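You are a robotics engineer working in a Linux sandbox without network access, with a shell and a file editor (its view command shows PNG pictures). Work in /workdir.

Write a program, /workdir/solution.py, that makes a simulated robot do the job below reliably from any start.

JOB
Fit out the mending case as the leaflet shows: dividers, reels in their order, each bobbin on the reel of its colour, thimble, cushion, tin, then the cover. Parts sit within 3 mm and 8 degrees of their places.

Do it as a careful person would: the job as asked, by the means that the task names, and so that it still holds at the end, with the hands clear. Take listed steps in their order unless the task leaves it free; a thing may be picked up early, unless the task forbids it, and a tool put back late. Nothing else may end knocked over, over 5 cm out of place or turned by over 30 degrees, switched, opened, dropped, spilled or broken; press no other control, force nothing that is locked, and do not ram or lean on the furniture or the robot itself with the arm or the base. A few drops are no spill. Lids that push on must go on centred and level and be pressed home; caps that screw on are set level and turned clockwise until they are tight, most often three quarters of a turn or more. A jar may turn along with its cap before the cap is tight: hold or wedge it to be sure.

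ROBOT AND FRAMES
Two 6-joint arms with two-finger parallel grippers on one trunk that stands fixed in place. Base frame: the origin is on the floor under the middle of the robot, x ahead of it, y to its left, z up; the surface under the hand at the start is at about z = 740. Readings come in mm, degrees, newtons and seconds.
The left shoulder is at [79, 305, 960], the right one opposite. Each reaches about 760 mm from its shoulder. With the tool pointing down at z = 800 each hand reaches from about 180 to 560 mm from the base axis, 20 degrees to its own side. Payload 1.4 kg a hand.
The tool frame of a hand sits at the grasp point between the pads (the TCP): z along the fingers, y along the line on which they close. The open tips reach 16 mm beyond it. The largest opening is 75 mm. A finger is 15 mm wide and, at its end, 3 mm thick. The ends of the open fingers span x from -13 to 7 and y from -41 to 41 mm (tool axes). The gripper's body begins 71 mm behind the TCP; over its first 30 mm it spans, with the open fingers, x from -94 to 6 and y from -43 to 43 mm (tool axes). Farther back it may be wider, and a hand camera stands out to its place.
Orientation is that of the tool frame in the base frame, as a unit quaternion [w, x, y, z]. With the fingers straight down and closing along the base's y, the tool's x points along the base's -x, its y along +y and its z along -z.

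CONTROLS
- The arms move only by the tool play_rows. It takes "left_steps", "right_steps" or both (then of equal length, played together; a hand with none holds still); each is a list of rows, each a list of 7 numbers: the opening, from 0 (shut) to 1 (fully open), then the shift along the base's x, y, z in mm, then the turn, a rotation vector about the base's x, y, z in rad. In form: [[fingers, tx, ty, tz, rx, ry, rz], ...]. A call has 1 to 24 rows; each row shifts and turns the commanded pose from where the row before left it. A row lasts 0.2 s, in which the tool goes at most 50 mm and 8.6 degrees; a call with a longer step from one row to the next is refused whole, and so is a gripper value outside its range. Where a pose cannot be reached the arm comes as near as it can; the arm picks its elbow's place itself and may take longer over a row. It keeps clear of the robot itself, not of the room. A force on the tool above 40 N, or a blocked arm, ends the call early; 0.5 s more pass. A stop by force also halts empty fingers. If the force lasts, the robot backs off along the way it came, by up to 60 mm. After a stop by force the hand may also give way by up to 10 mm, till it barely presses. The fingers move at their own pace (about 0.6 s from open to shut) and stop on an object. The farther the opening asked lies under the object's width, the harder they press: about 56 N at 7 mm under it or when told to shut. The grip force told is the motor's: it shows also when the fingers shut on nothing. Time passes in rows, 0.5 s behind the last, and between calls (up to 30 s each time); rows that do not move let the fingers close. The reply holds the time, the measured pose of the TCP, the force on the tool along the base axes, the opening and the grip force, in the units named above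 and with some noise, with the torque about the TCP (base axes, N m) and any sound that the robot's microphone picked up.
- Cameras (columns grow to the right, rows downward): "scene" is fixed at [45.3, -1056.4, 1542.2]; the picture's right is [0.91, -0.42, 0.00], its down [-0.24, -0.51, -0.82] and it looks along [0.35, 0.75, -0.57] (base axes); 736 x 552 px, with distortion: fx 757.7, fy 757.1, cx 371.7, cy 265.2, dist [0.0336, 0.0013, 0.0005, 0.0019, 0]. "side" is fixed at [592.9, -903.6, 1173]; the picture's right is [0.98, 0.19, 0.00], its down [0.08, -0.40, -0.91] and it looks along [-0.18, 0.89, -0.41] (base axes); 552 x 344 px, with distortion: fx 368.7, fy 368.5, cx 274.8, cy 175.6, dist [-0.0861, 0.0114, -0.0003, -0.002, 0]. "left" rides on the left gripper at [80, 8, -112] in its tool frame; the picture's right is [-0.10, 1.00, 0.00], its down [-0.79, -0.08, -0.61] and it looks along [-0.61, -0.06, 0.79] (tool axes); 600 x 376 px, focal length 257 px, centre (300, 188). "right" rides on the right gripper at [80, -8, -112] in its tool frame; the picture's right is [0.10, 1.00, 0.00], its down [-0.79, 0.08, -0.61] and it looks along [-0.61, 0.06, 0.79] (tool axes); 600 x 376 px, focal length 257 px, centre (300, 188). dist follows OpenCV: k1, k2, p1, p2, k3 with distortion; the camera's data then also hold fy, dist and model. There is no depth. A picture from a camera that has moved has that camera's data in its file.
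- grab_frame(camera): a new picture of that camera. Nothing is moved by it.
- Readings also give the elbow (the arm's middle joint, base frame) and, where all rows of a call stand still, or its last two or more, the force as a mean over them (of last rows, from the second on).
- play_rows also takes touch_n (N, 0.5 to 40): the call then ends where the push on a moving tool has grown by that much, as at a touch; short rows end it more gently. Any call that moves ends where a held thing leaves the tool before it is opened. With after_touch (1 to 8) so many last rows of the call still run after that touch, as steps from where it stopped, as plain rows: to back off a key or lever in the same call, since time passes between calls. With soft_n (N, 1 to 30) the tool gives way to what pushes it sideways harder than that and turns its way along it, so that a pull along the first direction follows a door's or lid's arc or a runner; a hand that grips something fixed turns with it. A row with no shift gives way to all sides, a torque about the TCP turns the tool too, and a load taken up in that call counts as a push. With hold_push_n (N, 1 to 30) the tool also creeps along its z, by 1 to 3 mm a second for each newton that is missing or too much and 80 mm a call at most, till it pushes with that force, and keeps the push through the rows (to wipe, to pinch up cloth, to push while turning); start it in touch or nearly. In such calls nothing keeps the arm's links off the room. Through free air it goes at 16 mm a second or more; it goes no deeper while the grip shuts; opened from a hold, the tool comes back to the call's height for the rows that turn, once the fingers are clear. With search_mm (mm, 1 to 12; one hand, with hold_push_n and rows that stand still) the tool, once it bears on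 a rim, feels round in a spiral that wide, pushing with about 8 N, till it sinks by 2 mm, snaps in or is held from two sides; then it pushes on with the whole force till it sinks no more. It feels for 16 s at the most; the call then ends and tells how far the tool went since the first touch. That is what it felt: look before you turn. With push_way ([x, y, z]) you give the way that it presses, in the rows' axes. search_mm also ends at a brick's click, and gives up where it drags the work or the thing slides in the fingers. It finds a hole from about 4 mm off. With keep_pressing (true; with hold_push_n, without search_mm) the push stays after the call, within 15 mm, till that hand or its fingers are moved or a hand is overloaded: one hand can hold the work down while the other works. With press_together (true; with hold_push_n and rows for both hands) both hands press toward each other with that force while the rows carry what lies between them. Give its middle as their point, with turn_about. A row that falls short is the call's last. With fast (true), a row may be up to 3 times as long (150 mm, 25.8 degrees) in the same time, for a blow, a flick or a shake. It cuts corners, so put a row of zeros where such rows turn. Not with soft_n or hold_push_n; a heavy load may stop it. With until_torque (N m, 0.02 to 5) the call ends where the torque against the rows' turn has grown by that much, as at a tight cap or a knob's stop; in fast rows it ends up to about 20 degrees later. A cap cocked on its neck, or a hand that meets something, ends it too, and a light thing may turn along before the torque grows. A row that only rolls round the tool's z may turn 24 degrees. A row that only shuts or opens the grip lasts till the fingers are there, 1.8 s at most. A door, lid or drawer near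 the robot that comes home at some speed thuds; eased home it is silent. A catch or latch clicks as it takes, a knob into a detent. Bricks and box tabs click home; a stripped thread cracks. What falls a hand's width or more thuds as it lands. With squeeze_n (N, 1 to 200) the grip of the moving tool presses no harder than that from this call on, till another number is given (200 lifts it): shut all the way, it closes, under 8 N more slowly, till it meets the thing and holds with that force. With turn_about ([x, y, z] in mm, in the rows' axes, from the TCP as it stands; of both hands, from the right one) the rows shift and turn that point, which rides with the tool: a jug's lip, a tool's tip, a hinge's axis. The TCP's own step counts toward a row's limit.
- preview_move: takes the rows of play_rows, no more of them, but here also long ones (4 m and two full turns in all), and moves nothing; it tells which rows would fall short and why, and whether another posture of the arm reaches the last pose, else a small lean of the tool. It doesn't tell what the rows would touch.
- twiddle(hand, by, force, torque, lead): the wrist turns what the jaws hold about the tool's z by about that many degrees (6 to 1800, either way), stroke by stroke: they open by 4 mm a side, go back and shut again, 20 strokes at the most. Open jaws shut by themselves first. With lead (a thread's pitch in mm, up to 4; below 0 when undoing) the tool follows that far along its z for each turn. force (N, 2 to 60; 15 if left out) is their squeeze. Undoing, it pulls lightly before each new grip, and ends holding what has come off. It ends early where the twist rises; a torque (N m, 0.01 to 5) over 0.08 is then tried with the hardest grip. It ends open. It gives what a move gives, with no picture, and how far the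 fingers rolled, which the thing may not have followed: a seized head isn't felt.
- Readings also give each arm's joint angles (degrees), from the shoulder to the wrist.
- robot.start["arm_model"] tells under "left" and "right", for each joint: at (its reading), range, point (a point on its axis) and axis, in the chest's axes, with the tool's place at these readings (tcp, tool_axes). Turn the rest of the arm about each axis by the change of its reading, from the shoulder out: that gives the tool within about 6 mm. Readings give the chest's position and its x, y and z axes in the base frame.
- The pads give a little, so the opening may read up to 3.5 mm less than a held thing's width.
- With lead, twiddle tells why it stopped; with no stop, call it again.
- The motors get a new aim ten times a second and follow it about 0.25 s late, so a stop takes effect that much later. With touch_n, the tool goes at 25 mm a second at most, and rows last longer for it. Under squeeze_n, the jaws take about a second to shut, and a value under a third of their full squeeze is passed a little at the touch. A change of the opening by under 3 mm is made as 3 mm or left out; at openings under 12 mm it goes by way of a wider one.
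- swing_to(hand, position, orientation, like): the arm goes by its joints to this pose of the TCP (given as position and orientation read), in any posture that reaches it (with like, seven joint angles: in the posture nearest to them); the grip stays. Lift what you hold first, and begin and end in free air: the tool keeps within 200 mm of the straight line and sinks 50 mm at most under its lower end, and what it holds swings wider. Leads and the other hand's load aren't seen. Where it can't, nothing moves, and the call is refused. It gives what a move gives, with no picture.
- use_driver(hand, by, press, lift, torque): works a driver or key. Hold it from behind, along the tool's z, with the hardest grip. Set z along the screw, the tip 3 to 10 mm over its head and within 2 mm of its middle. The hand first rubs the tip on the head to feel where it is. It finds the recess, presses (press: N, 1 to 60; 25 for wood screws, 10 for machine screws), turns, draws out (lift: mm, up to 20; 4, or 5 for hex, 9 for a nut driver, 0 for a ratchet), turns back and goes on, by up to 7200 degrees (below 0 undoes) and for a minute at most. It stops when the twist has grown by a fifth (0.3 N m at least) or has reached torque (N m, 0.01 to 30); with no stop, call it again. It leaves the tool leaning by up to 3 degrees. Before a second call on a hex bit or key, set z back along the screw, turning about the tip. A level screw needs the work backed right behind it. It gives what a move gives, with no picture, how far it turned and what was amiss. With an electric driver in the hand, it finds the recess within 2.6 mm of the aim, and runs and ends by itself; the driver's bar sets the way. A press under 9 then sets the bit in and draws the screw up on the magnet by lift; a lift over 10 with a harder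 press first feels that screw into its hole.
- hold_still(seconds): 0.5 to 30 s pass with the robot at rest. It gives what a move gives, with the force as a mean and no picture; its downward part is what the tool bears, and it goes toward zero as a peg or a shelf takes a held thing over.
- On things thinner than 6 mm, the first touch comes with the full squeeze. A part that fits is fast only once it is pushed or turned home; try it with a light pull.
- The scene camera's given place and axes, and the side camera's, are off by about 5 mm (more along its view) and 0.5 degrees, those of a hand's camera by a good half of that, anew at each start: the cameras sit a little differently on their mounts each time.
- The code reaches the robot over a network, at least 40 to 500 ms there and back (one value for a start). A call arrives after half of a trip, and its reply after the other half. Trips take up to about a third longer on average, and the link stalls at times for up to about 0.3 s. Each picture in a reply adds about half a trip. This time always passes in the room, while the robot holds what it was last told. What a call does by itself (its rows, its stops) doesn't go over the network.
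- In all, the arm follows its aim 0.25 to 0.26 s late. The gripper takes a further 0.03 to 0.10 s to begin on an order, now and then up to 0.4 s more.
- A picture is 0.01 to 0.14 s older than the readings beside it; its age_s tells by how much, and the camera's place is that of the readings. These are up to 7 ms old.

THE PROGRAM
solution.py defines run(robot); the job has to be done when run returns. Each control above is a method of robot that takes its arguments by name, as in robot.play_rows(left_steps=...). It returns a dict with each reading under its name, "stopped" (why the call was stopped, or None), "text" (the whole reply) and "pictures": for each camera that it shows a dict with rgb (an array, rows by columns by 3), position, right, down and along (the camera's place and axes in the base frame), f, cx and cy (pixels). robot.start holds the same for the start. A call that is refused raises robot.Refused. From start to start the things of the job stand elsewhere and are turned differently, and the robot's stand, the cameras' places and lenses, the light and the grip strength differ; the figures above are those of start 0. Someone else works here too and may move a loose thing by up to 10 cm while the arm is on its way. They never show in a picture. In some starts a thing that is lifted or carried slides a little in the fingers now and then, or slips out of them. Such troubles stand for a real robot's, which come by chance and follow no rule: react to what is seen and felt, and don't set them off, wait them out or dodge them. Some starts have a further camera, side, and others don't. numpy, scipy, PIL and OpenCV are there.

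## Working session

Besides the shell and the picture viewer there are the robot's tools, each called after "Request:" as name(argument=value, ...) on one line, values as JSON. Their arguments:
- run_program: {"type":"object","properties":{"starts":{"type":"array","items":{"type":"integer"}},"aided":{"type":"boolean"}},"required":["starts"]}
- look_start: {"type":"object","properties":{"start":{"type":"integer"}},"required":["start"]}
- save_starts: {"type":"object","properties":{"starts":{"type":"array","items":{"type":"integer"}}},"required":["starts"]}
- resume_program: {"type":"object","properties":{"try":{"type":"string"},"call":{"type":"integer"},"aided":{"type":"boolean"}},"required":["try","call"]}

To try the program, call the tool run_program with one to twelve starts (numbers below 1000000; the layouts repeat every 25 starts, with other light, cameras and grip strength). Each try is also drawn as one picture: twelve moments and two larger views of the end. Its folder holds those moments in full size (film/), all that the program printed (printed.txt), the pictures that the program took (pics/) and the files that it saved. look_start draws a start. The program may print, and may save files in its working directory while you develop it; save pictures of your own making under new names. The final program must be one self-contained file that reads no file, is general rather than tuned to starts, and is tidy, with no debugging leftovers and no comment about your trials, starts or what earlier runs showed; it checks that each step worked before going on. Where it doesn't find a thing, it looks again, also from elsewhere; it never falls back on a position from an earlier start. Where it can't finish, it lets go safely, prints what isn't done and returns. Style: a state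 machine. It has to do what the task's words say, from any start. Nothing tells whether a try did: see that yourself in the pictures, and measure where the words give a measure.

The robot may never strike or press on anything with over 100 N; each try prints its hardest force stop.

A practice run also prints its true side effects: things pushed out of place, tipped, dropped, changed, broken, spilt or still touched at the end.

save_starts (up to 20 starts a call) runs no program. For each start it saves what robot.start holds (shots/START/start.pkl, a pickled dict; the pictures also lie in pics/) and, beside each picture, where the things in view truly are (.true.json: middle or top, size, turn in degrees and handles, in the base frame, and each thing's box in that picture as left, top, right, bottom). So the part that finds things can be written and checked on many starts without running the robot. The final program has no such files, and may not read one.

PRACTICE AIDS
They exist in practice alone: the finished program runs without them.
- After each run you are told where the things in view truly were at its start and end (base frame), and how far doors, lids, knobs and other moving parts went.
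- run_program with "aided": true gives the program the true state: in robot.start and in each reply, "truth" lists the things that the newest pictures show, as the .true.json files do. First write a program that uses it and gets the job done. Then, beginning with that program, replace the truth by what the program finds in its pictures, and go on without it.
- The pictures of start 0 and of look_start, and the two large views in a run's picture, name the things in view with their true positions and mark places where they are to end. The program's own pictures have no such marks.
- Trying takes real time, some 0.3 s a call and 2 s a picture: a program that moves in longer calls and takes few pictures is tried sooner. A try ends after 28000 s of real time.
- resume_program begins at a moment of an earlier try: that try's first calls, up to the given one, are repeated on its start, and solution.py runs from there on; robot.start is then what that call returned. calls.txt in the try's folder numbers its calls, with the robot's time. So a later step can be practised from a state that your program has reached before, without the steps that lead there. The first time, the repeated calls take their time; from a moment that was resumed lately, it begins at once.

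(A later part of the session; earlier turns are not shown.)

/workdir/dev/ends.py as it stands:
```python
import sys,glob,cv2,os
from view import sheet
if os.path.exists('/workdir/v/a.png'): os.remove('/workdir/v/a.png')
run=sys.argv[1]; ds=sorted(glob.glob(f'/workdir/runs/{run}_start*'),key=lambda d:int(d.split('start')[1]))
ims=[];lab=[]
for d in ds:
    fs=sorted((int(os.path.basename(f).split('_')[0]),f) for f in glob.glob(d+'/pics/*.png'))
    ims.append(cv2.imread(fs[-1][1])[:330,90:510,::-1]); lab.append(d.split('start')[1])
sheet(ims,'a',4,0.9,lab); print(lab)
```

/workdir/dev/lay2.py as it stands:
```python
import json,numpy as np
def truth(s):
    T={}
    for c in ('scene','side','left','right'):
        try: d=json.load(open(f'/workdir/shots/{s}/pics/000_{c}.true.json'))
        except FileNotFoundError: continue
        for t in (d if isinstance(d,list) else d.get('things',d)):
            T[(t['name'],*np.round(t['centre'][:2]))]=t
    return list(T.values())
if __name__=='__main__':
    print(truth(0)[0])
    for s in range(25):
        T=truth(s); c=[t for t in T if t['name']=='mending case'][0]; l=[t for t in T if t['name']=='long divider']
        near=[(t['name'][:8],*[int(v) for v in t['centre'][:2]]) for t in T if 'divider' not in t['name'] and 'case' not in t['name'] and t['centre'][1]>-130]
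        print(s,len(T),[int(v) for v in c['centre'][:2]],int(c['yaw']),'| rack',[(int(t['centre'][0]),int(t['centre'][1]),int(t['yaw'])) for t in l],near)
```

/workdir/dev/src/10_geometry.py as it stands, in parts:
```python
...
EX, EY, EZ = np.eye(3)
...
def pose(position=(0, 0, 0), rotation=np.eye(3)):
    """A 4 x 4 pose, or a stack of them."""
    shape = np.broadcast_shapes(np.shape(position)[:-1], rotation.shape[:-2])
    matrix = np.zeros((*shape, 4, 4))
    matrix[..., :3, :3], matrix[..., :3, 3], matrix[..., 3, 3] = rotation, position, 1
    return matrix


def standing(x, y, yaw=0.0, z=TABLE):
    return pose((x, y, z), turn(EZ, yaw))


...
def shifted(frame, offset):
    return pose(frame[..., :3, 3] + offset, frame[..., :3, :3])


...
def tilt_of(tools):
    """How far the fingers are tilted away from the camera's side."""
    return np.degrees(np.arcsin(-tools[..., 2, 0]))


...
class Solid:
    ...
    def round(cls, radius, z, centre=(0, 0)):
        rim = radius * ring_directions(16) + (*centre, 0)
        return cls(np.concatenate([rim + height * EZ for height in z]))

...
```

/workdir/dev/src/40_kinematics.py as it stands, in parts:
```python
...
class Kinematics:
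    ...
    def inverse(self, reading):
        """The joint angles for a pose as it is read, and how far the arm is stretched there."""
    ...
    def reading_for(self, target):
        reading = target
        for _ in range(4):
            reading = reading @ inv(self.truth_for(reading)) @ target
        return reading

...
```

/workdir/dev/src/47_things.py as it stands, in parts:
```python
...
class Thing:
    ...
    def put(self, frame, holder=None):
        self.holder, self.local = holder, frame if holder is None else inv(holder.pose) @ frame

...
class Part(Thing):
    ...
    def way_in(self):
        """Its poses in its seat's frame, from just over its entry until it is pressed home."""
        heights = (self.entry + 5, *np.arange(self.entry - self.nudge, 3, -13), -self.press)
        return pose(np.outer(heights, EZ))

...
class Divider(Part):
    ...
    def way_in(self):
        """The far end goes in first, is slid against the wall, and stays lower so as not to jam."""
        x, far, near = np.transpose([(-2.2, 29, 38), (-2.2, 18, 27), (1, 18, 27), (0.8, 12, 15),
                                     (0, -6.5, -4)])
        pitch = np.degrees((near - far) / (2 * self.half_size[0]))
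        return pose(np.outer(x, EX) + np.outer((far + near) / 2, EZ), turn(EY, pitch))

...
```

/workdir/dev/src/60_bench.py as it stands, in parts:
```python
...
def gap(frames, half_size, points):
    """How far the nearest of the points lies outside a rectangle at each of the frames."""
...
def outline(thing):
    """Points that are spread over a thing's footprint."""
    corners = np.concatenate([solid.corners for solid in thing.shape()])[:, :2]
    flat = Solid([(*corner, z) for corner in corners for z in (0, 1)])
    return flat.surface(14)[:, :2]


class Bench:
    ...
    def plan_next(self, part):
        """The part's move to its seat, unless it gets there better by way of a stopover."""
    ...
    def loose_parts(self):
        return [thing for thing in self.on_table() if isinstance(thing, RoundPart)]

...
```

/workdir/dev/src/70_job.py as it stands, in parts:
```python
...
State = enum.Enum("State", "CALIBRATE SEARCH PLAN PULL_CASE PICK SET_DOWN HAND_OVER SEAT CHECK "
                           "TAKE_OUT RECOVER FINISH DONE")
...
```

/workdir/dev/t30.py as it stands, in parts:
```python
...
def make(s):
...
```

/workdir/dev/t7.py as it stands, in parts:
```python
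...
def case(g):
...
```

View /workdir/v/a.png

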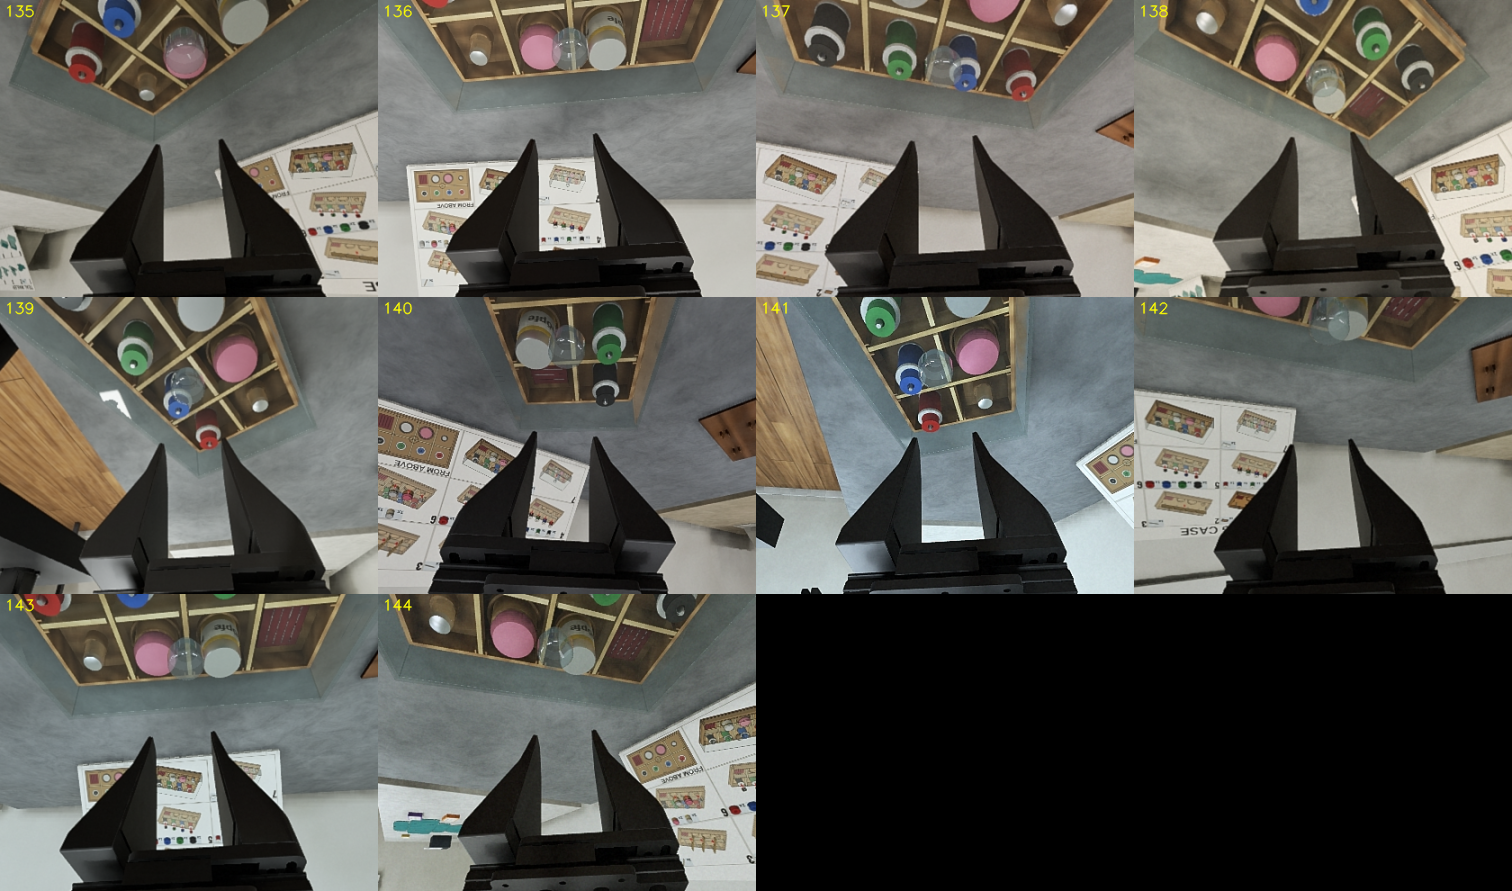

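Request:
run_program(starts=[145,146,147,148,149,150,151,152,153,154])

```text
start 145: the program ran to its end; ended at 958 s after 848 calls; force stops 0; side effects: none; picture: runs/045_start145/film.png
truly, at the start (base frame, mm): mending case middle [526.0, -9.0, 771.0], turned -88.0 degrees; long divider middle [423.0, 289.0, 758.0], turned -71.0 degrees; short divider middle [309.0, 250.0, 758.0], turned -71.0 degrees; short divider middle [347.0, 263.0, 758.0], turned -71.0 degrees; short divider middle [385.0, 276.0, 758.0], turned -71.0 degrees; red cotton reel middle [350.0, -338.0, 759.0], turned -6.0 degrees; red bobbin middle [282.0, -230.0, 746.0], turned 37.0 degrees; blue cotton reel middle [371.0, -116.0, 759.0], turned 90.0 degrees; blue bobbin middle [447.0, -208.0, 746.0], turned 166.0 degrees; green cotton reel middle [586.0, -219.0, 759.0], turned 40.0 degrees; green bobbin middle [279.0, -27.0, 746.0], turned 141.0 degrees; black cotton reel middle [388.0, -24.0, 759.0], turned 69.0 degrees; black bobbin middle [318.0, -103.0, 746.0], turned -84.0 degrees; thimble middle [431.0, -427.0, 751.0], turned 60.0 degrees; pin cushion middle [509.0, -205.0, 760.0], turned 43.0 degrees; button tin middle [524.0, -341.0, 763.0], turned 47.0 degrees
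truly, at the end (base frame, mm): mending case middle [425.0, -24.0, 771.0], turned -74.0 degrees; long divider middle [425.0, -24.0, 760.0], turned -74.0 degrees; short divider middle [441.0, -81.0, 760.0], turned -164.0 degrees; short divider middle [425.0, -24.0, 760.0], turned 16.0 degrees; short divider middle [408.0, 34.0, 760.0], turned 16.0 degrees; red cotton reel middle [432.0, 71.0, 767.0], turned 71.0 degrees; red bobbin middle [432.0, 71.0, 792.0], turned 30.0 degrees; blue cotton reel middle [449.0, 14.0, 767.0], turned 134.0 degrees; blue bobbin middle [449.0, 14.0, 792.0], turned -179.0 degrees; green cotton reel middle [465.0, -43.0, 767.0], turned 115.0 degrees; green bobbin middle [464.0, -44.0, 792.0], turned 125.0 degrees; black cotton reel middle [480.0, -101.0, 767.0], turned 85.0 degrees; black bobbin middle [481.0, -101.0, 792.0], turned -94.0 degrees; thimble middle [369.0, 54.0, 772.0], turned 120.0 degrees; pin cushion middle [385.0, -4.0, 768.0], turned 102.0 degrees; button tin middle [402.0, -61.0, 771.0], turned 137.0 degrees
in place: long divider
in place: short divider 1
in place: short divider 2
in place: short divider 3
in place: red reel
in place: blue reel
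in place: green reel
in place: black reel
in place: red bobbin
PICK: the blue bobbin is not where it was
in place: blue bobbin
in place: green bobbin
SEAT: the black bobbin does not go in
in place: black bobbin
in place: thimble
in place: cushion
in place: tin
in place: cover
the case is fitted out

start 146: the program ran to its end; ended at 1001 s after 766 calls; force stops 0; side effects: none; picture: runs/045_start146/film.png
truly, at the start (base frame, mm): mending case middle [500.0, 75.0, 771.0], turned -78.0 degrees; long divider middle [525.0, 379.0, 758.0], turned -81.0 degrees; short divider middle [406.0, 361.0, 758.0], turned -81.0 degrees; short divider middle [446.0, 367.0, 758.0], turned -81.0 degrees; short divider middle [485.0, 373.0, 758.0], turned -81.0 degrees; red cotton reel middle [493.0, -196.0, 759.0], turned 90.0 degrees; red bobbin middle [364.0, -311.0, 746.0], turned -64.0 degrees; blue cotton reel middle [573.0, -121.0, 759.0], turned 110.0 degrees; blue bobbin middle [432.0, -332.0, 746.0], turned -109.0 degrees; green cotton reel middle [319.0, -175.0, 759.0], turned -14.0 degrees; green bobbin middle [345.0, 126.0, 746.0], turned -177.0 degrees; black cotton reel middle [390.0, -221.0, 759.0], turned 116.0 degrees; black bobbin middle [613.0, -267.0, 746.0], turned -38.0 degrees; thimble middle [447.0, -246.0, 751.0], turned 42.0 degrees; pin cushion middle [685.0, -7.0, 760.0], turned 76.0 degrees; button tin middle [678.0, -88.0, 763.0], turned 116.0 degrees
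truly, at the end (base frame, mm): mending case middle [389.0, 2.0, 771.0], turned -93.0 degrees; long divider middle [388.0, 2.0, 760.0], turned 87.0 degrees; short divider middle [385.0, -58.0, 760.0], turned 177.0 degrees; short divider middle [389.0, 2.0, 760.0], turned 177.0 degrees; short divider middle [392.0, 62.0, 760.0], turned 177.0 degrees; red cotton reel middle [427.0, 90.0, 767.0], turned 132.0 degrees; red bobbin middle [426.0, 89.0, 792.0], turned -22.0 degrees; blue cotton reel middle [423.0, 30.0, 767.0], turned 151.0 degrees; blue bobbin middle [424.0, 30.0, 792.0], turned -68.0 degrees; green cotton reel middle [420.0, -30.0, 767.0], turned 13.0 degrees; green bobbin middle [421.0, -30.0, 792.0], turned 165.0 degrees; black cotton reel middle [417.0, -90.0, 767.0], turned 158.0 degrees; black bobbin middle [417.0, -89.0, 792.0], turned -12.0 degrees; thimble middle [361.0, 94.0, 772.0], turned 83.0 degrees; pin cushion middle [357.0, 33.0, 768.0], turned 28.0 degrees; button tin middle [354.0, -26.0, 771.0], turned 158.0 degrees
in place: long divider
in place: short divider 1
in place: short divider 2
in place: short divider 3
in place: red reel
in place: blue reel
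in place: green reel
in place: black reel
in place: red bobbin
in place: blue bobbin
in place: green bobbin
in place: black bobbin
in place: thimble
in place: cushion
in place: tin
in place: cover
the case is fitted out

start 147: the program ran to its end; ended at 952 s after 766 calls; force stops 0; side effects: none; picture: runs/045_start147/film.png
truly, at the start (base frame, mm): mending case middle [525.0, 58.0, 771.0], turned -66.0 degrees; long divider middle [419.0, 372.0, 758.0], turned -80.0 degrees; short divider middle [301.0, 351.0, 758.0], turned -80.0 degrees; short divider middle [340.0, 358.0, 758.0], turned -80.0 degrees; short divider middle [380.0, 365.0, 758.0], turned -80.0 degrees; red cotton reel middle [355.0, -335.0, 759.0], turned 78.0 degrees; red bobbin middle [309.0, -270.0, 746.0], turned -34.0 degrees; blue cotton reel middle [605.0, -146.0, 759.0], turned -129.0 degrees; blue bobbin middle [318.0, -219.0, 746.0], turned 155.0 degrees; green cotton reel middle [567.0, -304.0, 759.0], turned -51.0 degrees; green bobbin middle [453.0, -208.0, 746.0], turned -157.0 degrees; black cotton reel middle [377.0, -201.0, 759.0], turned -80.0 degrees; black bobbin middle [551.0, -119.0, 746.0], turned -85.0 degrees; thimble middle [611.0, -209.0, 751.0], turned 52.0 degrees; pin cushion middle [353.0, 154.0, 760.0], turned -119.0 degrees; button tin middle [466.0, -154.0, 763.0], turned 26.0 degrees
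truly, at the end (base frame, mm): mending case middle [392.0, 21.0, 771.0], turned -66.0 degrees; long divider middle [392.0, 21.0, 760.0], turned 114.0 degrees; short divider middle [416.0, -34.0, 760.0], turned -156.0 degrees; short divider middle [392.0, 21.0, 760.0], turned -156.0 degrees; short divider middle [367.0, 76.0, 760.0], turned -156.0 degrees; red cotton reel middle [386.0, 117.0, 767.0], turned 163.0 degrees; red bobbin middle [386.0, 117.0, 792.0], turned -10.0 degrees; blue cotton reel middle [410.0, 62.0, 767.0], turned -60.0 degrees; blue bobbin middle [411.0, 62.0, 792.0], turned -166.0 degrees; green cotton reel middle [434.0, 7.0, 767.0], turned 33.0 degrees; green bobbin middle [435.0, 7.0, 792.0], turned -132.0 degrees; black cotton reel middle [459.0, -48.0, 767.0], turned -9.0 degrees; black bobbin middle [459.0, -47.0, 792.0], turned -60.0 degrees; thimble middle [326.0, 91.0, 772.0], turned 91.0 degrees; pin cushion middle [350.0, 36.0, 768.0], turned -102.0 degrees; button tin middle [374.0, -20.0, 771.0], turned 95.0 degrees
PICK: the cushion is not where it was
in place: long divider
in place: short divider 1
in place: short divider 2
in place: short divider 3
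in place: red reel
in place: blue reel
in place: green reel
in place: black reel
in place: red bobbin
in place: blue bobbin
in place: green bobbin
in place: black bobbin
in place: thimble
in place: cushion
in place: tin
in place: cover
the case is fitted out

start 148: the program ran to its end; ended at 1119 s after 896 calls; force stops 0; side effects: none; picture: runs/045_start148/film.png
truly, at the start (base frame, mm): mending case middle [501.0, 99.0, 771.0], turned -4.0 degrees; long divider middle [473.0, 397.0, 758.0], turned -93.0 degrees; short divider middle [353.0, 403.0, 758.0], turned -93.0 degrees; short divider middle [393.0, 401.0, 758.0], turned -93.0 degrees; short divider middle [433.0, 399.0, 758.0], turned -93.0 degrees; red cotton reel middle [451.0, -462.0, 759.0], turned 104.0 degrees; red bobbin middle [326.0, -181.0, 746.0], turned -54.0 degrees; blue cotton reel middle [684.0, -125.0, 759.0], turned 14.0 degrees; blue bobbin middle [384.0, -182.0, 746.0], turned -68.0 degrees; green cotton reel middle [486.0, -267.0, 759.0], turned -121.0 degrees; green bobbin middle [711.0, 42.0, 746.0], turned 141.0 degrees; black cotton reel middle [488.0, -62.0, 759.0], turned -95.0 degrees; black bobbin middle [601.0, -211.0, 746.0], turned -160.0 degrees; thimble middle [561.0, -250.0, 751.0], turned -94.0 degrees; pin cushion middle [545.0, -125.0, 760.0], turned -57.0 degrees; button tin middle [318.0, -307.0, 763.0], turned 158.0 degrees
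truly, at the end (base frame, mm): mending case middle [426.0, -28.0, 771.0], turned -3.0 degrees; long divider middle [426.0, -29.0, 760.0], turned 177.0 degrees; short divider middle [486.0, -31.0, 760.0], turned 87.0 degrees; short divider middle [426.0, -28.0, 760.0], turned 87.0 degrees; short divider middle [366.0, -26.0, 760.0], turned 87.0 degrees; red cotton reel middle [338.0, 9.0, 767.0], turned 156.0 degrees; red bobbin middle [338.0, 9.0, 792.0], turned -43.0 degrees; blue cotton reel middle [398.0, 6.0, 767.0], turned 26.0 degrees; blue bobbin middle [398.0, 7.0, 792.0], turned -43.0 degrees; green cotton reel middle [458.0, 3.0, 767.0], turned -95.0 degrees; green bobbin middle [458.0, 3.0, 792.0], turned 136.0 degrees; black cotton reel middle [518.0, 1.0, 767.0], turned -99.0 degrees; black bobbin middle [518.0, 0.0, 792.0], turned -138.0 degrees; thimble middle [335.0, -57.0, 772.0], turned -52.0 degrees; pin cushion middle [395.0, -59.0, 768.0], turned -46.0 degrees; button tin middle [455.0, -62.0, 771.0], turned -175.0 degrees
in place: long divider
in place: short divider 1
in place: short divider 2
in place: short divider 3
in place: red reel
in place: blue reel
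in place: green reel
in place: black reel
in place: red bobbin
in place: blue bobbin
PLAN: no way was found to move the green bobbin
in place: green bobbin
SEAT: the black bobbin does not go in
in place: black bobbin
in place: thimble
in place: cushion
in place: tin
in place: cover
the case is fitted out

start 149: the program ran to its end; ended at 934 s after 653 calls; force stops 0; side effects: none; picture: runs/045_start149/film.png
truly, at the start (base frame, mm): mending case middle [453.0, 32.0, 771.0], turned -84.0 degrees; long divider middle [413.0, 357.0, 758.0], turned -76.0 degrees; short divider middle [297.0, 329.0, 758.0], turned -76.0 degrees; short divider middle [336.0, 338.0, 758.0], turned -76.0 degrees; short divider middle [375.0, 348.0, 758.0], turned -76.0 degrees; red cotton reel middle [298.0, -37.0, 759.0], turned -16.0 degrees; red bobbin middle [288.0, -347.0, 746.0], turned -172.0 degrees; blue cotton reel middle [468.0, -378.0, 759.0], turned -1.0 degrees; blue bobbin middle [583.0, -292.0, 746.0], turned 10.0 degrees; green cotton reel middle [386.0, -249.0, 759.0], turned 42.0 degrees; green bobbin middle [320.0, -82.0, 746.0], turned -88.0 degrees; black cotton reel middle [258.0, 35.0, 759.0], turned 13.0 degrees; black bobbin middle [597.0, 83.0, 746.0], turned 81.0 degrees; thimble middle [345.0, -313.0, 751.0], turned -142.0 degrees; pin cushion middle [594.0, -109.0, 760.0], turned 165.0 degrees; button tin middle [472.0, -217.0, 763.0], turned 98.0 degrees
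truly, at the end (base frame, mm): mending case middle [406.0, 34.0, 771.0], turned -55.0 degrees; long divider middle [406.0, 34.0, 760.0], turned -55.0 degrees; short divider middle [440.0, -15.0, 760.0], turned 35.0 degrees; short divider middle [405.0, 34.0, 760.0], turned 35.0 degrees; short divider middle [371.0, 83.0, 760.0], turned 35.0 degrees; red cotton reel middle [382.0, 126.0, 767.0], turned -10.0 degrees; red bobbin middle [381.0, 127.0, 792.0], turned -76.0 degrees; blue cotton reel middle [416.0, 78.0, 767.0], turned 110.0 degrees; blue bobbin middle [416.0, 78.0, 792.0], turned 62.0 degrees; green cotton reel middle [450.0, 29.0, 767.0], turned 121.0 degrees; green bobbin middle [450.0, 29.0, 792.0], turned -96.0 degrees; black cotton reel middle [484.0, -21.0, 767.0], turned 35.0 degrees; black bobbin middle [485.0, -21.0, 792.0], turned 57.0 degrees; thimble middle [327.0, 90.0, 772.0], turned -91.0 degrees; pin cushion middle [361.0, 40.0, 768.0], turned -84.0 degrees; button tin middle [396.0, -9.0, 771.0], turned 179.0 degrees
in place: long divider
in place: short divider 1
in place: short divider 2
in place: short divider 3
in place: red reel
in place: blue reel
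in place: green reel
in place: black reel
in place: red bobbin
in place: blue bobbin
in place: green bobbin
in place: black bobbin
in place: thimble
in place: cushion
in place: tin
in place: cover
the case is fitted out

start 150: the program ran to its end; ended at 860 s after 795 calls; force stops 0; side effects: none; picture: runs/045_start150/film.png
truly, at the start (base frame, mm): mending case middle [566.0, -50.0, 771.0], turned 179.0 degrees; long divider middle [477.0, 298.0, 758.0], turned -75.0 degrees; short divider middle [361.0, 267.0, 758.0], turned -75.0 degrees; short divider middle [400.0, 278.0, 758.0], turned -75.0 degrees; short divider middle [438.0, 288.0, 758.0], turned -75.0 degrees; red cotton reel middle [512.0, -197.0, 759.0], turned -4.0 degrees; red bobbin middle [376.0, -409.0, 746.0], turned -168.0 degrees; blue cotton reel middle [404.0, -191.0, 759.0], turned -91.0 degrees; blue bobbin middle [685.0, -167.0, 746.0], turned -36.0 degrees; green cotton reel middle [616.0, -411.0, 759.0], turned -46.0 degrees; green bobbin middle [365.0, -265.0, 746.0], turned -102.0 degrees; black cotton reel middle [427.0, -440.0, 759.0], turned 178.0 degrees; black bobbin middle [532.0, -447.0, 746.0], turned 144.0 degrees; thimble middle [354.0, 16.0, 751.0], turned -10.0 degrees; pin cushion middle [514.0, -289.0, 760.0], turned 148.0 degrees; button tin middle [658.0, -272.0, 763.0], turned -113.0 degrees
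truly, at the end (base frame, mm): mending case middle [459.0, -17.0, 771.0], turned 178.0 degrees; long divider middle [459.0, -17.0, 760.0], turned -2.0 degrees; short divider middle [398.0, -16.0, 760.0], turned -92.0 degrees; short divider middle [458.0, -18.0, 760.0], turned -92.0 degrees; short divider middle [519.0, -20.0, 760.0], turned -91.0 degrees; red cotton reel middle [548.0, -54.0, 767.0], turned -21.0 degrees; red bobbin middle [548.0, -52.0, 792.0], turned -126.0 degrees; blue cotton reel middle [487.0, -52.0, 767.0], turned -79.0 degrees; blue bobbin middle [487.0, -52.0, 792.0], turned -23.0 degrees; green cotton reel middle [428.0, -49.0, 767.0], turned -33.0 degrees; green bobbin middle [428.0, -49.0, 792.0], turned -75.0 degrees; black cotton reel middle [368.0, -49.0, 767.0], turned -140.0 degrees; black bobbin middle [368.0, -47.0, 792.0], turned -158.0 degrees; thimble middle [550.0, 12.0, 772.0], turned -103.0 degrees; pin cushion middle [490.0, 15.0, 768.0], turned 175.0 degrees; button tin middle [430.0, 17.0, 771.0], turned -86.0 degrees
PULL_CASE: the case is not where it was
in place: long divider
in place: short divider 1
in place: short divider 2
in place: short divider 3
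in place: red reel
in place: blue reel
in place: green reel
in place: black reel
in place: red bobbin
in place: blue bobbin
in place: green bobbin
in place: black bobbin
in place: thimble
in place: cushion
in place: tin
in place: cover
the case is fitted out

start 151: the program ran to its end; ended at 1123 s after 790 calls; force stops 0; side effects: none; picture: runs/045_start151/film.png
truly, at the start (base frame, mm): mending case middle [492.0, 13.0, 771.0], turned 94.0 degrees; long divider middle [463.0, 334.0, 758.0], turned -91.0 degrees; short divider middle [343.0, 337.0, 758.0], turned -91.0 degrees; short divider middle [383.0, 336.0, 758.0], turned -91.0 degrees; short divider middle [423.0, 335.0, 758.0], turned -91.0 degrees; red cotton reel middle [543.0, -287.0, 759.0], turned 143.0 degrees; red bobbin middle [367.0, -40.0, 746.0], turned 100.0 degrees; blue cotton reel middle [507.0, -173.0, 759.0], turned 11.0 degrees; blue bobbin middle [639.0, -94.0, 746.0], turned 47.0 degrees; green cotton reel middle [537.0, -474.0, 759.0], turned 78.0 degrees; green bobbin middle [584.0, -229.0, 746.0], turned 125.0 degrees; black cotton reel middle [326.0, 46.0, 759.0], turned 79.0 degrees; black bobbin middle [380.0, -150.0, 746.0], turned -154.0 degrees; thimble middle [628.0, -284.0, 751.0], turned 50.0 degrees; pin cushion middle [642.0, -341.0, 760.0], turned 145.0 degrees; button tin middle [538.0, -373.0, 763.0], turned -172.0 degrees
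truly, at the end (base frame, mm): mending case middle [389.0, 28.0, 771.0], turned 93.0 degrees; long divider middle [389.0, 29.0, 760.0], turned 93.0 degrees; short divider middle [387.0, 88.0, 760.0], turned -177.0 degrees; short divider middle [390.0, 28.0, 760.0], turned -177.0 degrees; short divider middle [393.0, -31.0, 760.0], turned -177.0 degrees; red cotton reel middle [362.0, -64.0, 767.0], turned -153.0 degrees; red bobbin middle [362.0, -63.0, 792.0], turned 85.0 degrees; blue cotton reel middle [358.0, -4.0, 767.0], turned 60.0 degrees; blue bobbin middle [359.0, -3.0, 792.0], turned 80.0 degrees; green cotton reel middle [354.0, 57.0, 767.0], turned 159.0 degrees; green bobbin middle [355.0, 57.0, 792.0], turned 160.0 degrees; black cotton reel middle [352.0, 116.0, 767.0], turned 99.0 degrees; black bobbin middle [352.0, 117.0, 792.0], turned -136.0 degrees; thimble middle [427.0, -60.0, 772.0], turned 84.0 degrees; pin cushion middle [424.0, 1.0, 768.0], turned -122.0 degrees; button tin middle [421.0, 60.0, 771.0], turned -92.0 degrees
in place: long divider
in place: short divider 1
in place: short divider 2
in place: short divider 3
in place: red reel
in place: blue reel
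in place: green reel
in place: black reel
in place: red bobbin
in place: blue bobbin
in place: green bobbin
in place: black bobbin
in place: thimble
in place: cushion
in place: tin
in place: cover
the case is fitted out

start 152: the program ran to its end; ended at 934 s after 749 calls; force stops 0; side effects: none; picture: runs/045_start152/film.png
truly, at the start (base frame, mm): mending case middle [430.0, 22.0, 771.0], turned -91.0 degrees; long divider middle [371.0, 305.0, 758.0], turned -105.0 degrees; short divider middle [255.0, 335.0, 758.0], turned -105.0 degrees; short divider middle [293.0, 325.0, 758.0], turned -105.0 degrees; short divider middle [332.0, 315.0, 758.0], turned -105.0 degrees; red cotton reel middle [318.0, 16.0, 759.0], turned 164.0 degrees; red bobbin middle [286.0, -158.0, 746.0], turned -21.0 degrees; blue cotton reel middle [444.0, -452.0, 759.0], turned -163.0 degrees; blue bobbin middle [530.0, -385.0, 746.0], turned 9.0 degrees; green cotton reel middle [423.0, -195.0, 759.0], turned -142.0 degrees; green bobbin middle [479.0, -173.0, 746.0], turned -44.0 degrees; black cotton reel middle [332.0, -229.0, 759.0], turned -133.0 degrees; black bobbin middle [259.0, 7.0, 746.0], turned -114.0 degrees; thimble middle [275.0, -45.0, 751.0], turned 156.0 degrees; pin cushion middle [268.0, -319.0, 760.0], turned 124.0 degrees; button tin middle [264.0, -471.0, 763.0], turned 172.0 degrees
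truly, at the end (base frame, mm): mending case middle [430.0, 22.0, 771.0], turned -91.0 degrees; long divider middle [429.0, 22.0, 760.0], turned 89.0 degrees; short divider middle [429.0, -38.0, 760.0], turned 179.0 degrees; short divider middle [430.0, 22.0, 760.0], turned 179.0 degrees; short divider middle [431.0, 82.0, 760.0], turned 179.0 degrees; red cotton reel middle [465.0, 111.0, 767.0], turned 146.0 degrees; red bobbin middle [465.0, 111.0, 792.0], turned 6.0 degrees; blue cotton reel middle [464.0, 51.0, 767.0], turned -76.0 degrees; blue bobbin middle [464.0, 51.0, 792.0], turned 66.0 degrees; green cotton reel middle [462.0, -9.0, 767.0], turned -100.0 degrees; green bobbin middle [462.0, -9.0, 792.0], turned -16.0 degrees; black cotton reel middle [460.0, -69.0, 767.0], turned -96.0 degrees; black bobbin middle [461.0, -68.0, 792.0], turned -147.0 degrees; thimble middle [399.0, 112.0, 772.0], turned -177.0 degrees; pin cushion middle [397.0, 53.0, 768.0], turned -149.0 degrees; button tin middle [396.0, -8.0, 771.0], turned -86.0 degrees
in place: long divider
in place: short divider 1
in place: short divider 2
in place: short divider 3
in place: red reel
in place: blue reel
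in place: green reel
in place: black reel
in place: red bobbin
in place: blue bobbin
in place: green bobbin
in place: black bobbin
in place: thimble
in place: cushion
in place: tin
in place: cover
the case is fitted out

start 153: the program ran to its end; ended at 1290 s after 1015 calls; force stops 0; side effects: none; picture: runs/045_start153/film.png
truly, at the start (base frame, mm): mending case middle [503.0, 145.0, 771.0], turned -88.0 degrees; long divider middle [480.0, 460.0, 758.0], turned -56.0 degrees; short divider middle [381.0, 392.0, 758.0], turned -56.0 degrees; short divider middle [414.0, 415.0, 758.0], turned -56.0 degrees; short divider middle [447.0, 437.0, 758.0], turned -56.0 degrees; red cotton reel middle [656.0, 201.0, 759.0], turned -135.0 degrees; red bobbin middle [459.0, -143.0, 746.0], turned 96.0 degrees; blue cotton reel middle [379.0, -199.0, 759.0], turned 79.0 degrees; blue bobbin middle [512.0, -181.0, 746.0], turned -49.0 degrees; green cotton reel middle [458.0, -86.0, 759.0], turned 98.0 degrees; green bobbin middle [646.0, 50.0, 746.0], turned 11.0 degrees; black cotton reel middle [350.0, 68.0, 759.0], turned -74.0 degrees; black bobbin middle [325.0, -133.0, 746.0], turned -98.0 degrees; thimble middle [389.0, 196.0, 751.0], turned -40.0 degrees; pin cushion middle [623.0, -249.0, 760.0], turned -2.0 degrees; button tin middle [341.0, 138.0, 763.0], turned 99.0 degrees
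truly, at the end (base frame, mm): mending case middle [404.0, -4.0, 771.0], turned -74.0 degrees; long divider middle [404.0, -4.0, 760.0], turned -74.0 degrees; short divider middle [420.0, -61.0, 760.0], turned 16.0 degrees; short divider middle [404.0, -3.0, 760.0], turned 16.0 degrees; short divider middle [387.0, 54.0, 760.0], turned 16.0 degrees; red cotton reel middle [412.0, 91.0, 767.0], turned -150.0 degrees; red bobbin middle [412.0, 92.0, 792.0], turned 129.0 degrees; blue cotton reel middle [427.0, 34.0, 767.0], turned 140.0 degrees; blue bobbin middle [428.0, 34.0, 792.0], turned -18.0 degrees; green cotton reel middle [444.0, -24.0, 767.0], turned 145.0 degrees; green bobbin middle [444.0, -23.0, 792.0], turned -18.0 degrees; black cotton reel middle [461.0, -82.0, 767.0], turned -102.0 degrees; black bobbin middle [460.0, -81.0, 792.0], turned -81.0 degrees; thimble middle [347.0, 73.0, 772.0], turned -69.0 degrees; pin cushion middle [364.0, 17.0, 768.0], turned 104.0 degrees; button tin middle [380.0, -42.0, 771.0], turned 128.0 degrees
in place: long divider
in place: short divider 1
in place: short divider 2
in place: short divider 3
in place: red reel
in place: blue reel
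in place: green reel
in place: black reel
in place: red bobbin
in place: blue bobbin
in place: green bobbin
PICK: the black bobbin is not where it was
in place: black bobbin
in place: thimble
in place: cushion
in place: tin
in place: cover
the case is fitted out

start 154: the program ran to its end; ended at 669 s after 507 calls; force stops 0; side effects: none; picture: runs/045_start154/film.png
truly, at the start (base frame, mm): mending case middle [665.0, 64.0, 771.0], turned -33.0 degrees; long divider middle [551.0, 340.0, 758.0], turned -98.0 degrees; short divider middle [432.0, 358.0, 758.0], turned -98.0 degrees; short divider middle [472.0, 352.0, 758.0], turned -98.0 degrees; short divider middle [511.0, 346.0, 758.0], turned -98.0 degrees; red cotton reel middle [631.0, -191.0, 759.0], turned -146.0 degrees; red bobbin middle [534.0, -256.0, 746.0], turned -163.0 degrees; blue cotton reel middle [592.0, -301.0, 759.0], turned 93.0 degrees; blue bobbin middle [428.0, -140.0, 746.0], turned 64.0 degrees; green cotton reel middle [453.0, -288.0, 759.0], turned -54.0 degrees; green bobbin middle [699.0, -290.0, 746.0], turned -166.0 degrees; black cotton reel middle [470.0, -38.0, 759.0], turned -165.0 degrees; black bobbin middle [450.0, 102.0, 746.0], turned 116.0 degrees; thimble middle [620.0, -136.0, 751.0], turned -146.0 degrees; pin cushion middle [730.0, -137.0, 760.0], turned -78.0 degrees; button tin middle [507.0, -140.0, 763.0], turned 4.0 degrees
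truly, at the end (base frame, mm): mending case middle [485.0, -15.0, 771.0], turned -80.0 degrees; long divider middle [485.0, -15.0, 760.0], turned 100.0 degrees; short divider middle [577.0, 178.0, 752.0], turned -180.0 degrees; short divider middle [486.0, -15.0, 760.0], turned -170.0 degrees; short divider middle [475.0, 44.0, 760.0], turned -170.0 degrees; red cotton reel middle [631.0, -191.0, 759.0], turned -146.0 degrees; red bobbin middle [534.0, -256.0, 746.0], turned -163.0 degrees; blue cotton reel middle [592.0, -301.0, 759.0], turned 93.0 degrees; blue bobbin middle [494.0, -260.0, 746.0], turned 34.0 degrees; green cotton reel middle [453.0, -288.0, 759.0], turned -54.0 degrees; green bobbin middle [699.0, -290.0, 746.0], turned -166.0 degrees; black cotton reel middle [456.0, -221.0, 759.0], turned 180.0 degrees; black bobbin middle [418.0, 217.0, 746.0], turned 131.0 degrees; thimble middle [591.0, -260.0, 751.0], turned 125.0 degrees; pin cushion middle [730.0, -137.0, 760.0], turned -78.0 degrees; button tin middle [437.0, 161.0, 763.0], turned 35.0 degrees
PULL_CASE: the case is not where it was
in place: long divider
in place: short divider 1
in place: short divider 2
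SEAT: the left hand does not reach that far
SEAT: the left hand does not reach that far
SEAT: the left hand does not reach that far
SEAT: the left hand does not reach that far
SEAT: the left hand does not reach that far
SEAT: the left hand does not reach that far
SEAT: the left hand does not reach that far
SEAT: the left hand does not reach that far
SEAT: the left hand does not reach that far
SEAT: the left hand does not reach that far
SEAT: the left hand does not reach that far
not done: short divider 3, red reel, blue reel, green reel, black reel, red bobbin, blue bobbin, green bobbin, black bobbin, thimble, cushion, tin, cover
```

```bash
cd /workdir/dev
cat > ends/045.txt <<'E'
145 425 -24 -74 432 71 432 71 449 14 449 14 465 -43 464 -44 480 -101 481 -101 369 54 385 -4 402 -61
146 389 2 -93 427 90 426 89 423 30 424 30 420 -30 421 -30 417 -90 417 -89 361 94 357 33 354 -26
147 392 21 -66 386 117 386 117 410 62 411 62 434 7 435 7 459 -48 459 -47 326 91 350 36 374 -20
148 426 -28 -3 338 9 338 9 398 6 398 7 458 3 458 3 518 1 518 0 335 -57 395 -59 455 -62
149 406 34 -55 382 126 381 127 416 78 416 78 450 29 450 29 484 -21 485 -21 327 90 361 40 396 -9
150 459 -17 178 548 -54 548 -52 487 -52 487 -52 428 -49 428 -49 368 -49 368 -47 550 12 490 15 430 17
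151 389 28 93 362 -64 362 -63 358 -4 359 -3 354 57 355 57 352 116 352 117 427 -60 424 1 421 60
152 430 22 -91 465 111 465 111 464 51 464 51 462 -9 462 -9 460 -69 461 -68 399 112 397 53 396 -8
153 404 -4 -74 412 91 412 92 427 34 428 34 444 -24 444 -23 461 -82 460 -81 347 73 364 17 380 -42
E
python verify.py 045 2>&1 | grep -v Warn; python ends.py 045; cat src/40_kinematics.py | sed -n 1,75p; tail -62 ../runs/045_start154/calls.txt | cut -c1-100 | tr '\n' ';'
```

```text
145 worst part 1.6 mm case 0.88 cover 0.82 turn/shift [-0.1 -0.8 -0.1  1.   0.4 -0.4]
146 worst part 1.3 mm case 0.89 cover 0.94 turn/shift [-0.1  0.6  0.2 -0.1  0.5 -0. ]
147 worst part 1.4 mm case 0.85 cover 0.95 turn/shift [ 0.4  0.6  0.6  1.  -2.   0.4]
148 worst part 1.0 mm case 0.87 cover 0.86 turn/shift [ 0.2  0.5 -0.1 -0.6 -0.1  0.3]
149 worst part 1.3 mm case 0.80 cover 0.91 turn/shift [0.5 0.5 0.1 0.2 0.9 0.5]
150 worst part 2.2 mm case 0.89 cover 0.87 turn/shift [-0.1 -0.2 -0.1 -0.8  1.1 -1.1]
151 worst part 1.5 mm case 0.89 cover 0.88 turn/shift [ 0.2  0.6 -0.8  0.9  0.9  0.3]
152 worst part 1.5 mm case 0.88 cover 0.85 turn/shift [-0.4  0.5 -0.  -0.4  0.5  0.5]
153 worst part 1.3 mm case 0.86 cover 0.80 turn/shift [-0.2  0.9 -0.9 -0.7  0.8  1.5]
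['145', '146', '147', '148', '149', '150', '151', '152', '153', '154']
# ---------------------------------------------------------------- kinematics and calibration

UPPER_ARM, FOREARM, FOREARM_BEND, WRIST = 264.0, 252.2, 13.76, 74.0
WRIST_TO_TCP = np.array([44.0, 0.0, 166.3])
JOINT_RANGE = np.array([(-110, 110), (-25, 110), (30, 168), (-86, 86), (-84, 84), (-115, 115)])
LONGEST_STRETCH = 513.0

# What an arm's errors are expected to be and how widely they vary: the zeros of its six joints,
# the pose of its stand, the pose of its gripper, and five ways in which it sags.
USUAL_ERRORS = np.r_[np.zeros(18), 0.35, 1.0, 0.9, 0.0, 0.0]
ERROR_SPREAD = np.r_[[2.0] * 6, 0.7, 1.0, 0.7, 5, 5, 5, [0.4] * 3, [1.5] * 3, 0.4, 0.5, 0.5, 2, 2]


class Kinematics:
    """One arm's geometry as its motors read it, and the errors by which it truly differs."""

    def __init__(self, sign):
        self.shoulder = np.array([60.0, 300.0 * sign, 960.0])
        self.errors = USUAL_ERRORS.copy()

    def forward(self, joints):
        swing, lift, elbow, pitch, lean, roll = np.moveaxis(joints, -1, 0)
        wrist = 20 * EX + sum(length * turn(EY, angle)[..., 2] for length, angle in (
            (UPPER_ARM, lift), (FOREARM, lift + elbow - FOREARM_BEND),
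            (WRIST, lift + elbow + pitch)))
        rotation = turn(EY, lift + elbow + pitch) @ turn(EX, lean) @ turn(EZ, roll)
        stand = pose(self.shoulder, turn(EZ, swing))
        return stand @ pose(wrist + rotation @ WRIST_TO_TCP, rotation)

    def inverse(self, reading):
        """The joint angles for a pose as it is read, and how far the arm is stretched there."""
        rotation = reading[..., :3, :3]
        wrist = reading[..., :3, 3] - rotation @ WRIST_TO_TCP - self.shoulder
        swing = bearing(wrist)
        hand = np.moveaxis(turn(EZ, -swing) @ rotation, (-2, -1), (0, 1))
        pitch, roll = np.arctan2(hand[0, 2], hand[2, 2]), np.arctan2(hand[1, 0], hand[1, 1])
        lean = np.arcsin(np.clip(-hand[1, 2], -1, 1))
        out = norm(wrist[..., :2], axis=-1) - 20 - WRIST * np.sin(pitch)
        up = wrist[..., 2] - WRIST * np.cos(pitch)
        stretch = np.hypot(out, up)
        cosine = (stretch ** 2 - UPPER_ARM ** 2 - FOREARM ** 2) / (2 * UPPER_ARM * FOREARM)
        bend = np.arccos(np.clip(cosine, -1, 1))
        lift = np.arctan2(out, up) - np.arctan2(FOREARM * np.sin(bend),
                                                UPPER_ARM + FOREARM * np.cos(bend))
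        elbow = bend + np.radians(FOREARM_BEND)
        rest = np.degrees([lift, elbow, pitch % (2 * np.pi) - lift - elbow, lean, roll])
        return np.stack([swing, *rest], -1), stretch

    def true_pose(self, joints, errors=None):
        errors = self.errors if errors is None else errors
        _, lift, elbow, pitch, lean, _ = np.radians(np.moveaxis(joints, -1, 0))
        forearm, hand = np.sin(lift + elbow - np.radians(FOREARM_BEND)) - 1, lift + elbow + pitch
        sag, none = errors[18:], np.zeros_like(lift)
        sag = np.stack([none, sag[0] * np.sin(lift) + sag[3] * forearm, sag[4] * forearm,
                        sag[1] * np.sin(hand), sag[2] * np.sin(lean) * np.cos(hand), none], -1)
        stand = pose(self.shoulder) @ from_twist(errors[6:12]) @ pose(-self.shoulder)
        return stand @ self.forward(joints + errors[:6] + sag) @ from_twist(errors[12:18])

    def truth_for(self, reading):
        joints, _ = self.inverse(reading)
        return self.true_pose(joints) @ inv(self.forward(joints)) @ reading

    def reading_for(self, target):
        reading = target
        for _ in range(4):
            reading = reading @ inv(self.truth_for(reading)) @ target
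        return reading

    def slack(self, target):
        """How far inside its limits the arm is at a true pose (degrees, or mm of stretch)."""
        joints, stretch = self.inverse(self.reading_for(target))
        inside = np.minimum(joints - JOINT_RANGE[:, 0], JOINT_RANGE[:, 1] - joints).min(-1)
        return np.minimum(inside, LONGEST_STRETCH - stretch)


446 602.6 s hold_still;447 602.8 s grab_frame;448 604.2 s hold_still;449 604.5 s grab_frame;450 606.2 s play_rows;451 607.4 s play_rows;452 608.7 s hold_still;453 609.0 s grab_frame;454 610.6 s play_rows;455 611.9 s play_rows;456 613.1 s hold_still;457 613.4 s grab_frame;458 614.9 s play_rows;459 615.8 s play_rows;460 616.8 s play_rows;461 617.8 s play_rows;462 619.0 s hold_still;463 619.3 s grab_frame;464 620.7 s hold_still;465 620.9 s grab_frame;466 622.7 s play_rows;467 623.9 s play_rows;468 625.2 s hold_still;469 625.4 s grab_frame;470 626.9 s hold_still;471 627.1 s grab_frame;472 628.5 s play_rows;473 629.6 s play_rows;474 630.5 s play_rows;475 631.8 s hold_still;476 632.0 s grab_frame;477 633.4 s hold_still;478 633.7 s grab_frame;479 635.4 s play_rows;480 636.7 s play_rows;481 638.0 s hold_still;482 638.2 s grab_frame;483 639.6 s hold_still;484 639.9 s grab_frame;485 641.3 s play_rows;486 642.5 s hold_still;487 642.8 s grab_frame;488 644.5 s play_rows;489 645.9 s play_rows;490 647.1 s hold_still;491 647.4 s grab_frame;492 648.7 s play_rows;493 649.7 s play_rows;494 651.0 s hold_still;495 651.2 s grab_frame;496 655.8 s play_rows;497 657.0 s hold_still;498 657.3 s grab_frame;499 658.6 s play_rows;500 659.9 s play_rows;501 660.9 s play_rows;502 662.1 s play_rows;503 663.2 s play_rows;504 664.5 s hold_still;505 664.7 s grab_frame;506 665.8 s play_rows;507 669.0 s play_rows;
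```

View /workdir/runs/045_start154/film.png

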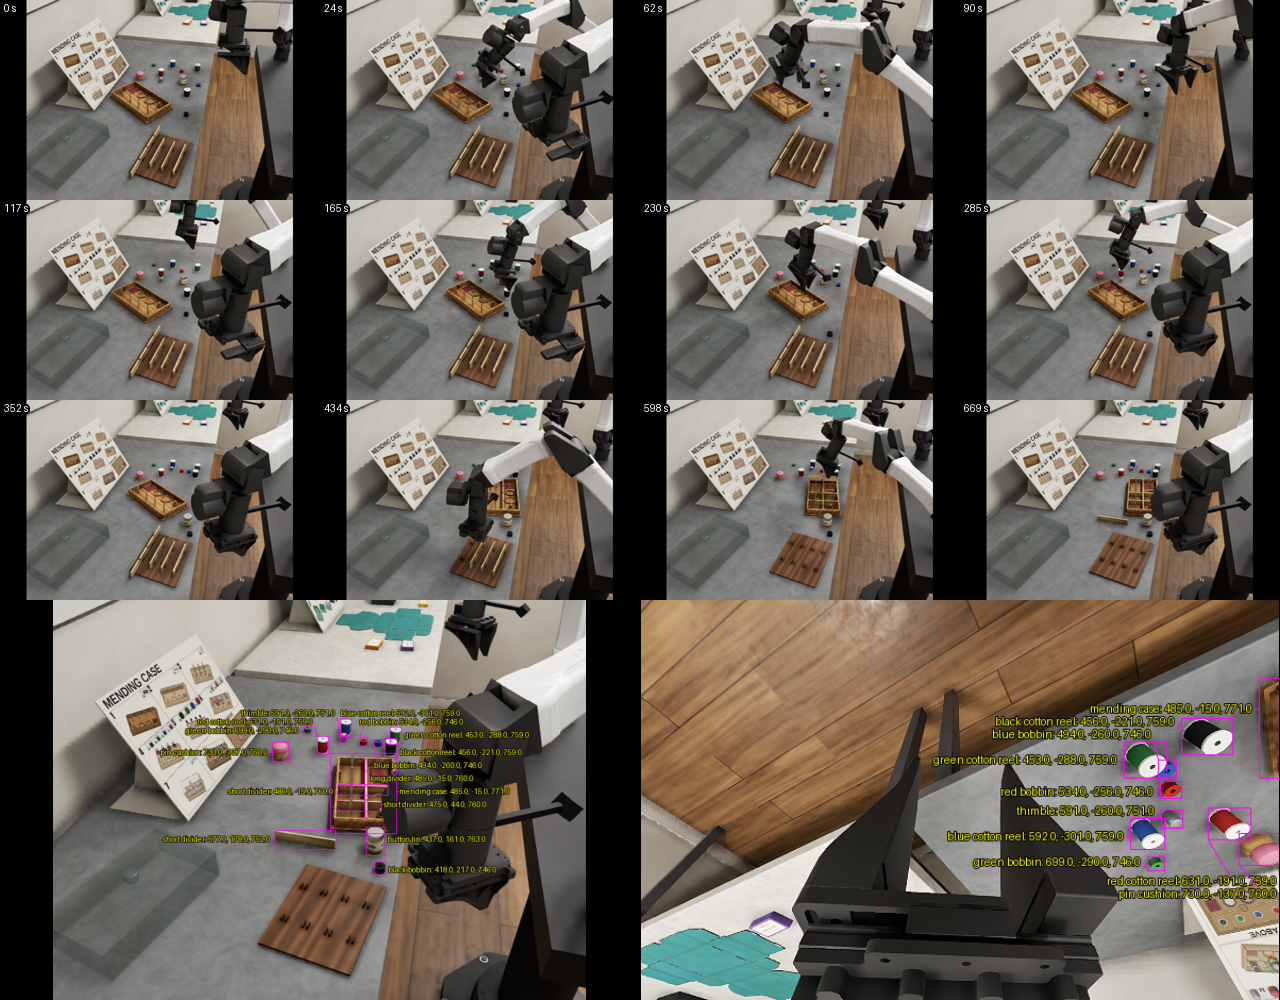

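```bash
cd /workdir/dev; cat > t99.py <<'E'
from t30 import *
import builtins; pr=builtins.print
for dx in (-10,-5,0,5,10,15):
    b=make(4); b.case.put(standing(485+dx,-15,-80))
    for p in b.parts[:3]: p.put(b.case.pose@p.seat,b.case)
    for p in b.loose_parts():
        if gap(b.case.pose,b.case.half_size,outline(p))<20: p.put(standing(450,-450))
    part=b.parts[3]; m=b.plan_next(part)
    if m.state is not State.SEAT: pr(dx,m.state,m.arm.side,m.target[:2,3],round(m.cost)); continue
    k=m.arm.kinematics; tools=np.array([b.case.pose@shifted(m.target,part.approach*EZ),*(b.case.pose@m.target@part.way_in())])@m.grip
    pr(dx,m.arm.side,tilt_of(m.grip).round(),round(m.cost),'stretch: approach, way in',k.inverse(k.reading_for(tools))[1].round(1))
E
python t99.py
```

```text
-10 left 30.0 74 stretch: approach, way in [490.7 497.6 495.7 497.3 488.6 485.3]
-5 left 30.0 74 stretch: approach, way in [493.8 500.8 498.9 500.5 491.7 488.5]
0 left 30.0 75 stretch: approach, way in [496.9 504.  502.1 503.7 494.9 491.6]
5 left 30.0 76 stretch: approach, way in [500.  507.2 505.3 507.  498.1 494.9]
10 left 30.0 80 stretch: approach, way in [503.1 510.5 508.6 510.3 501.3 498.1]
15 left 30.0 86 stretch: approach, way in [506.3 513.8 511.9 513.6 504.6 501.4]
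```

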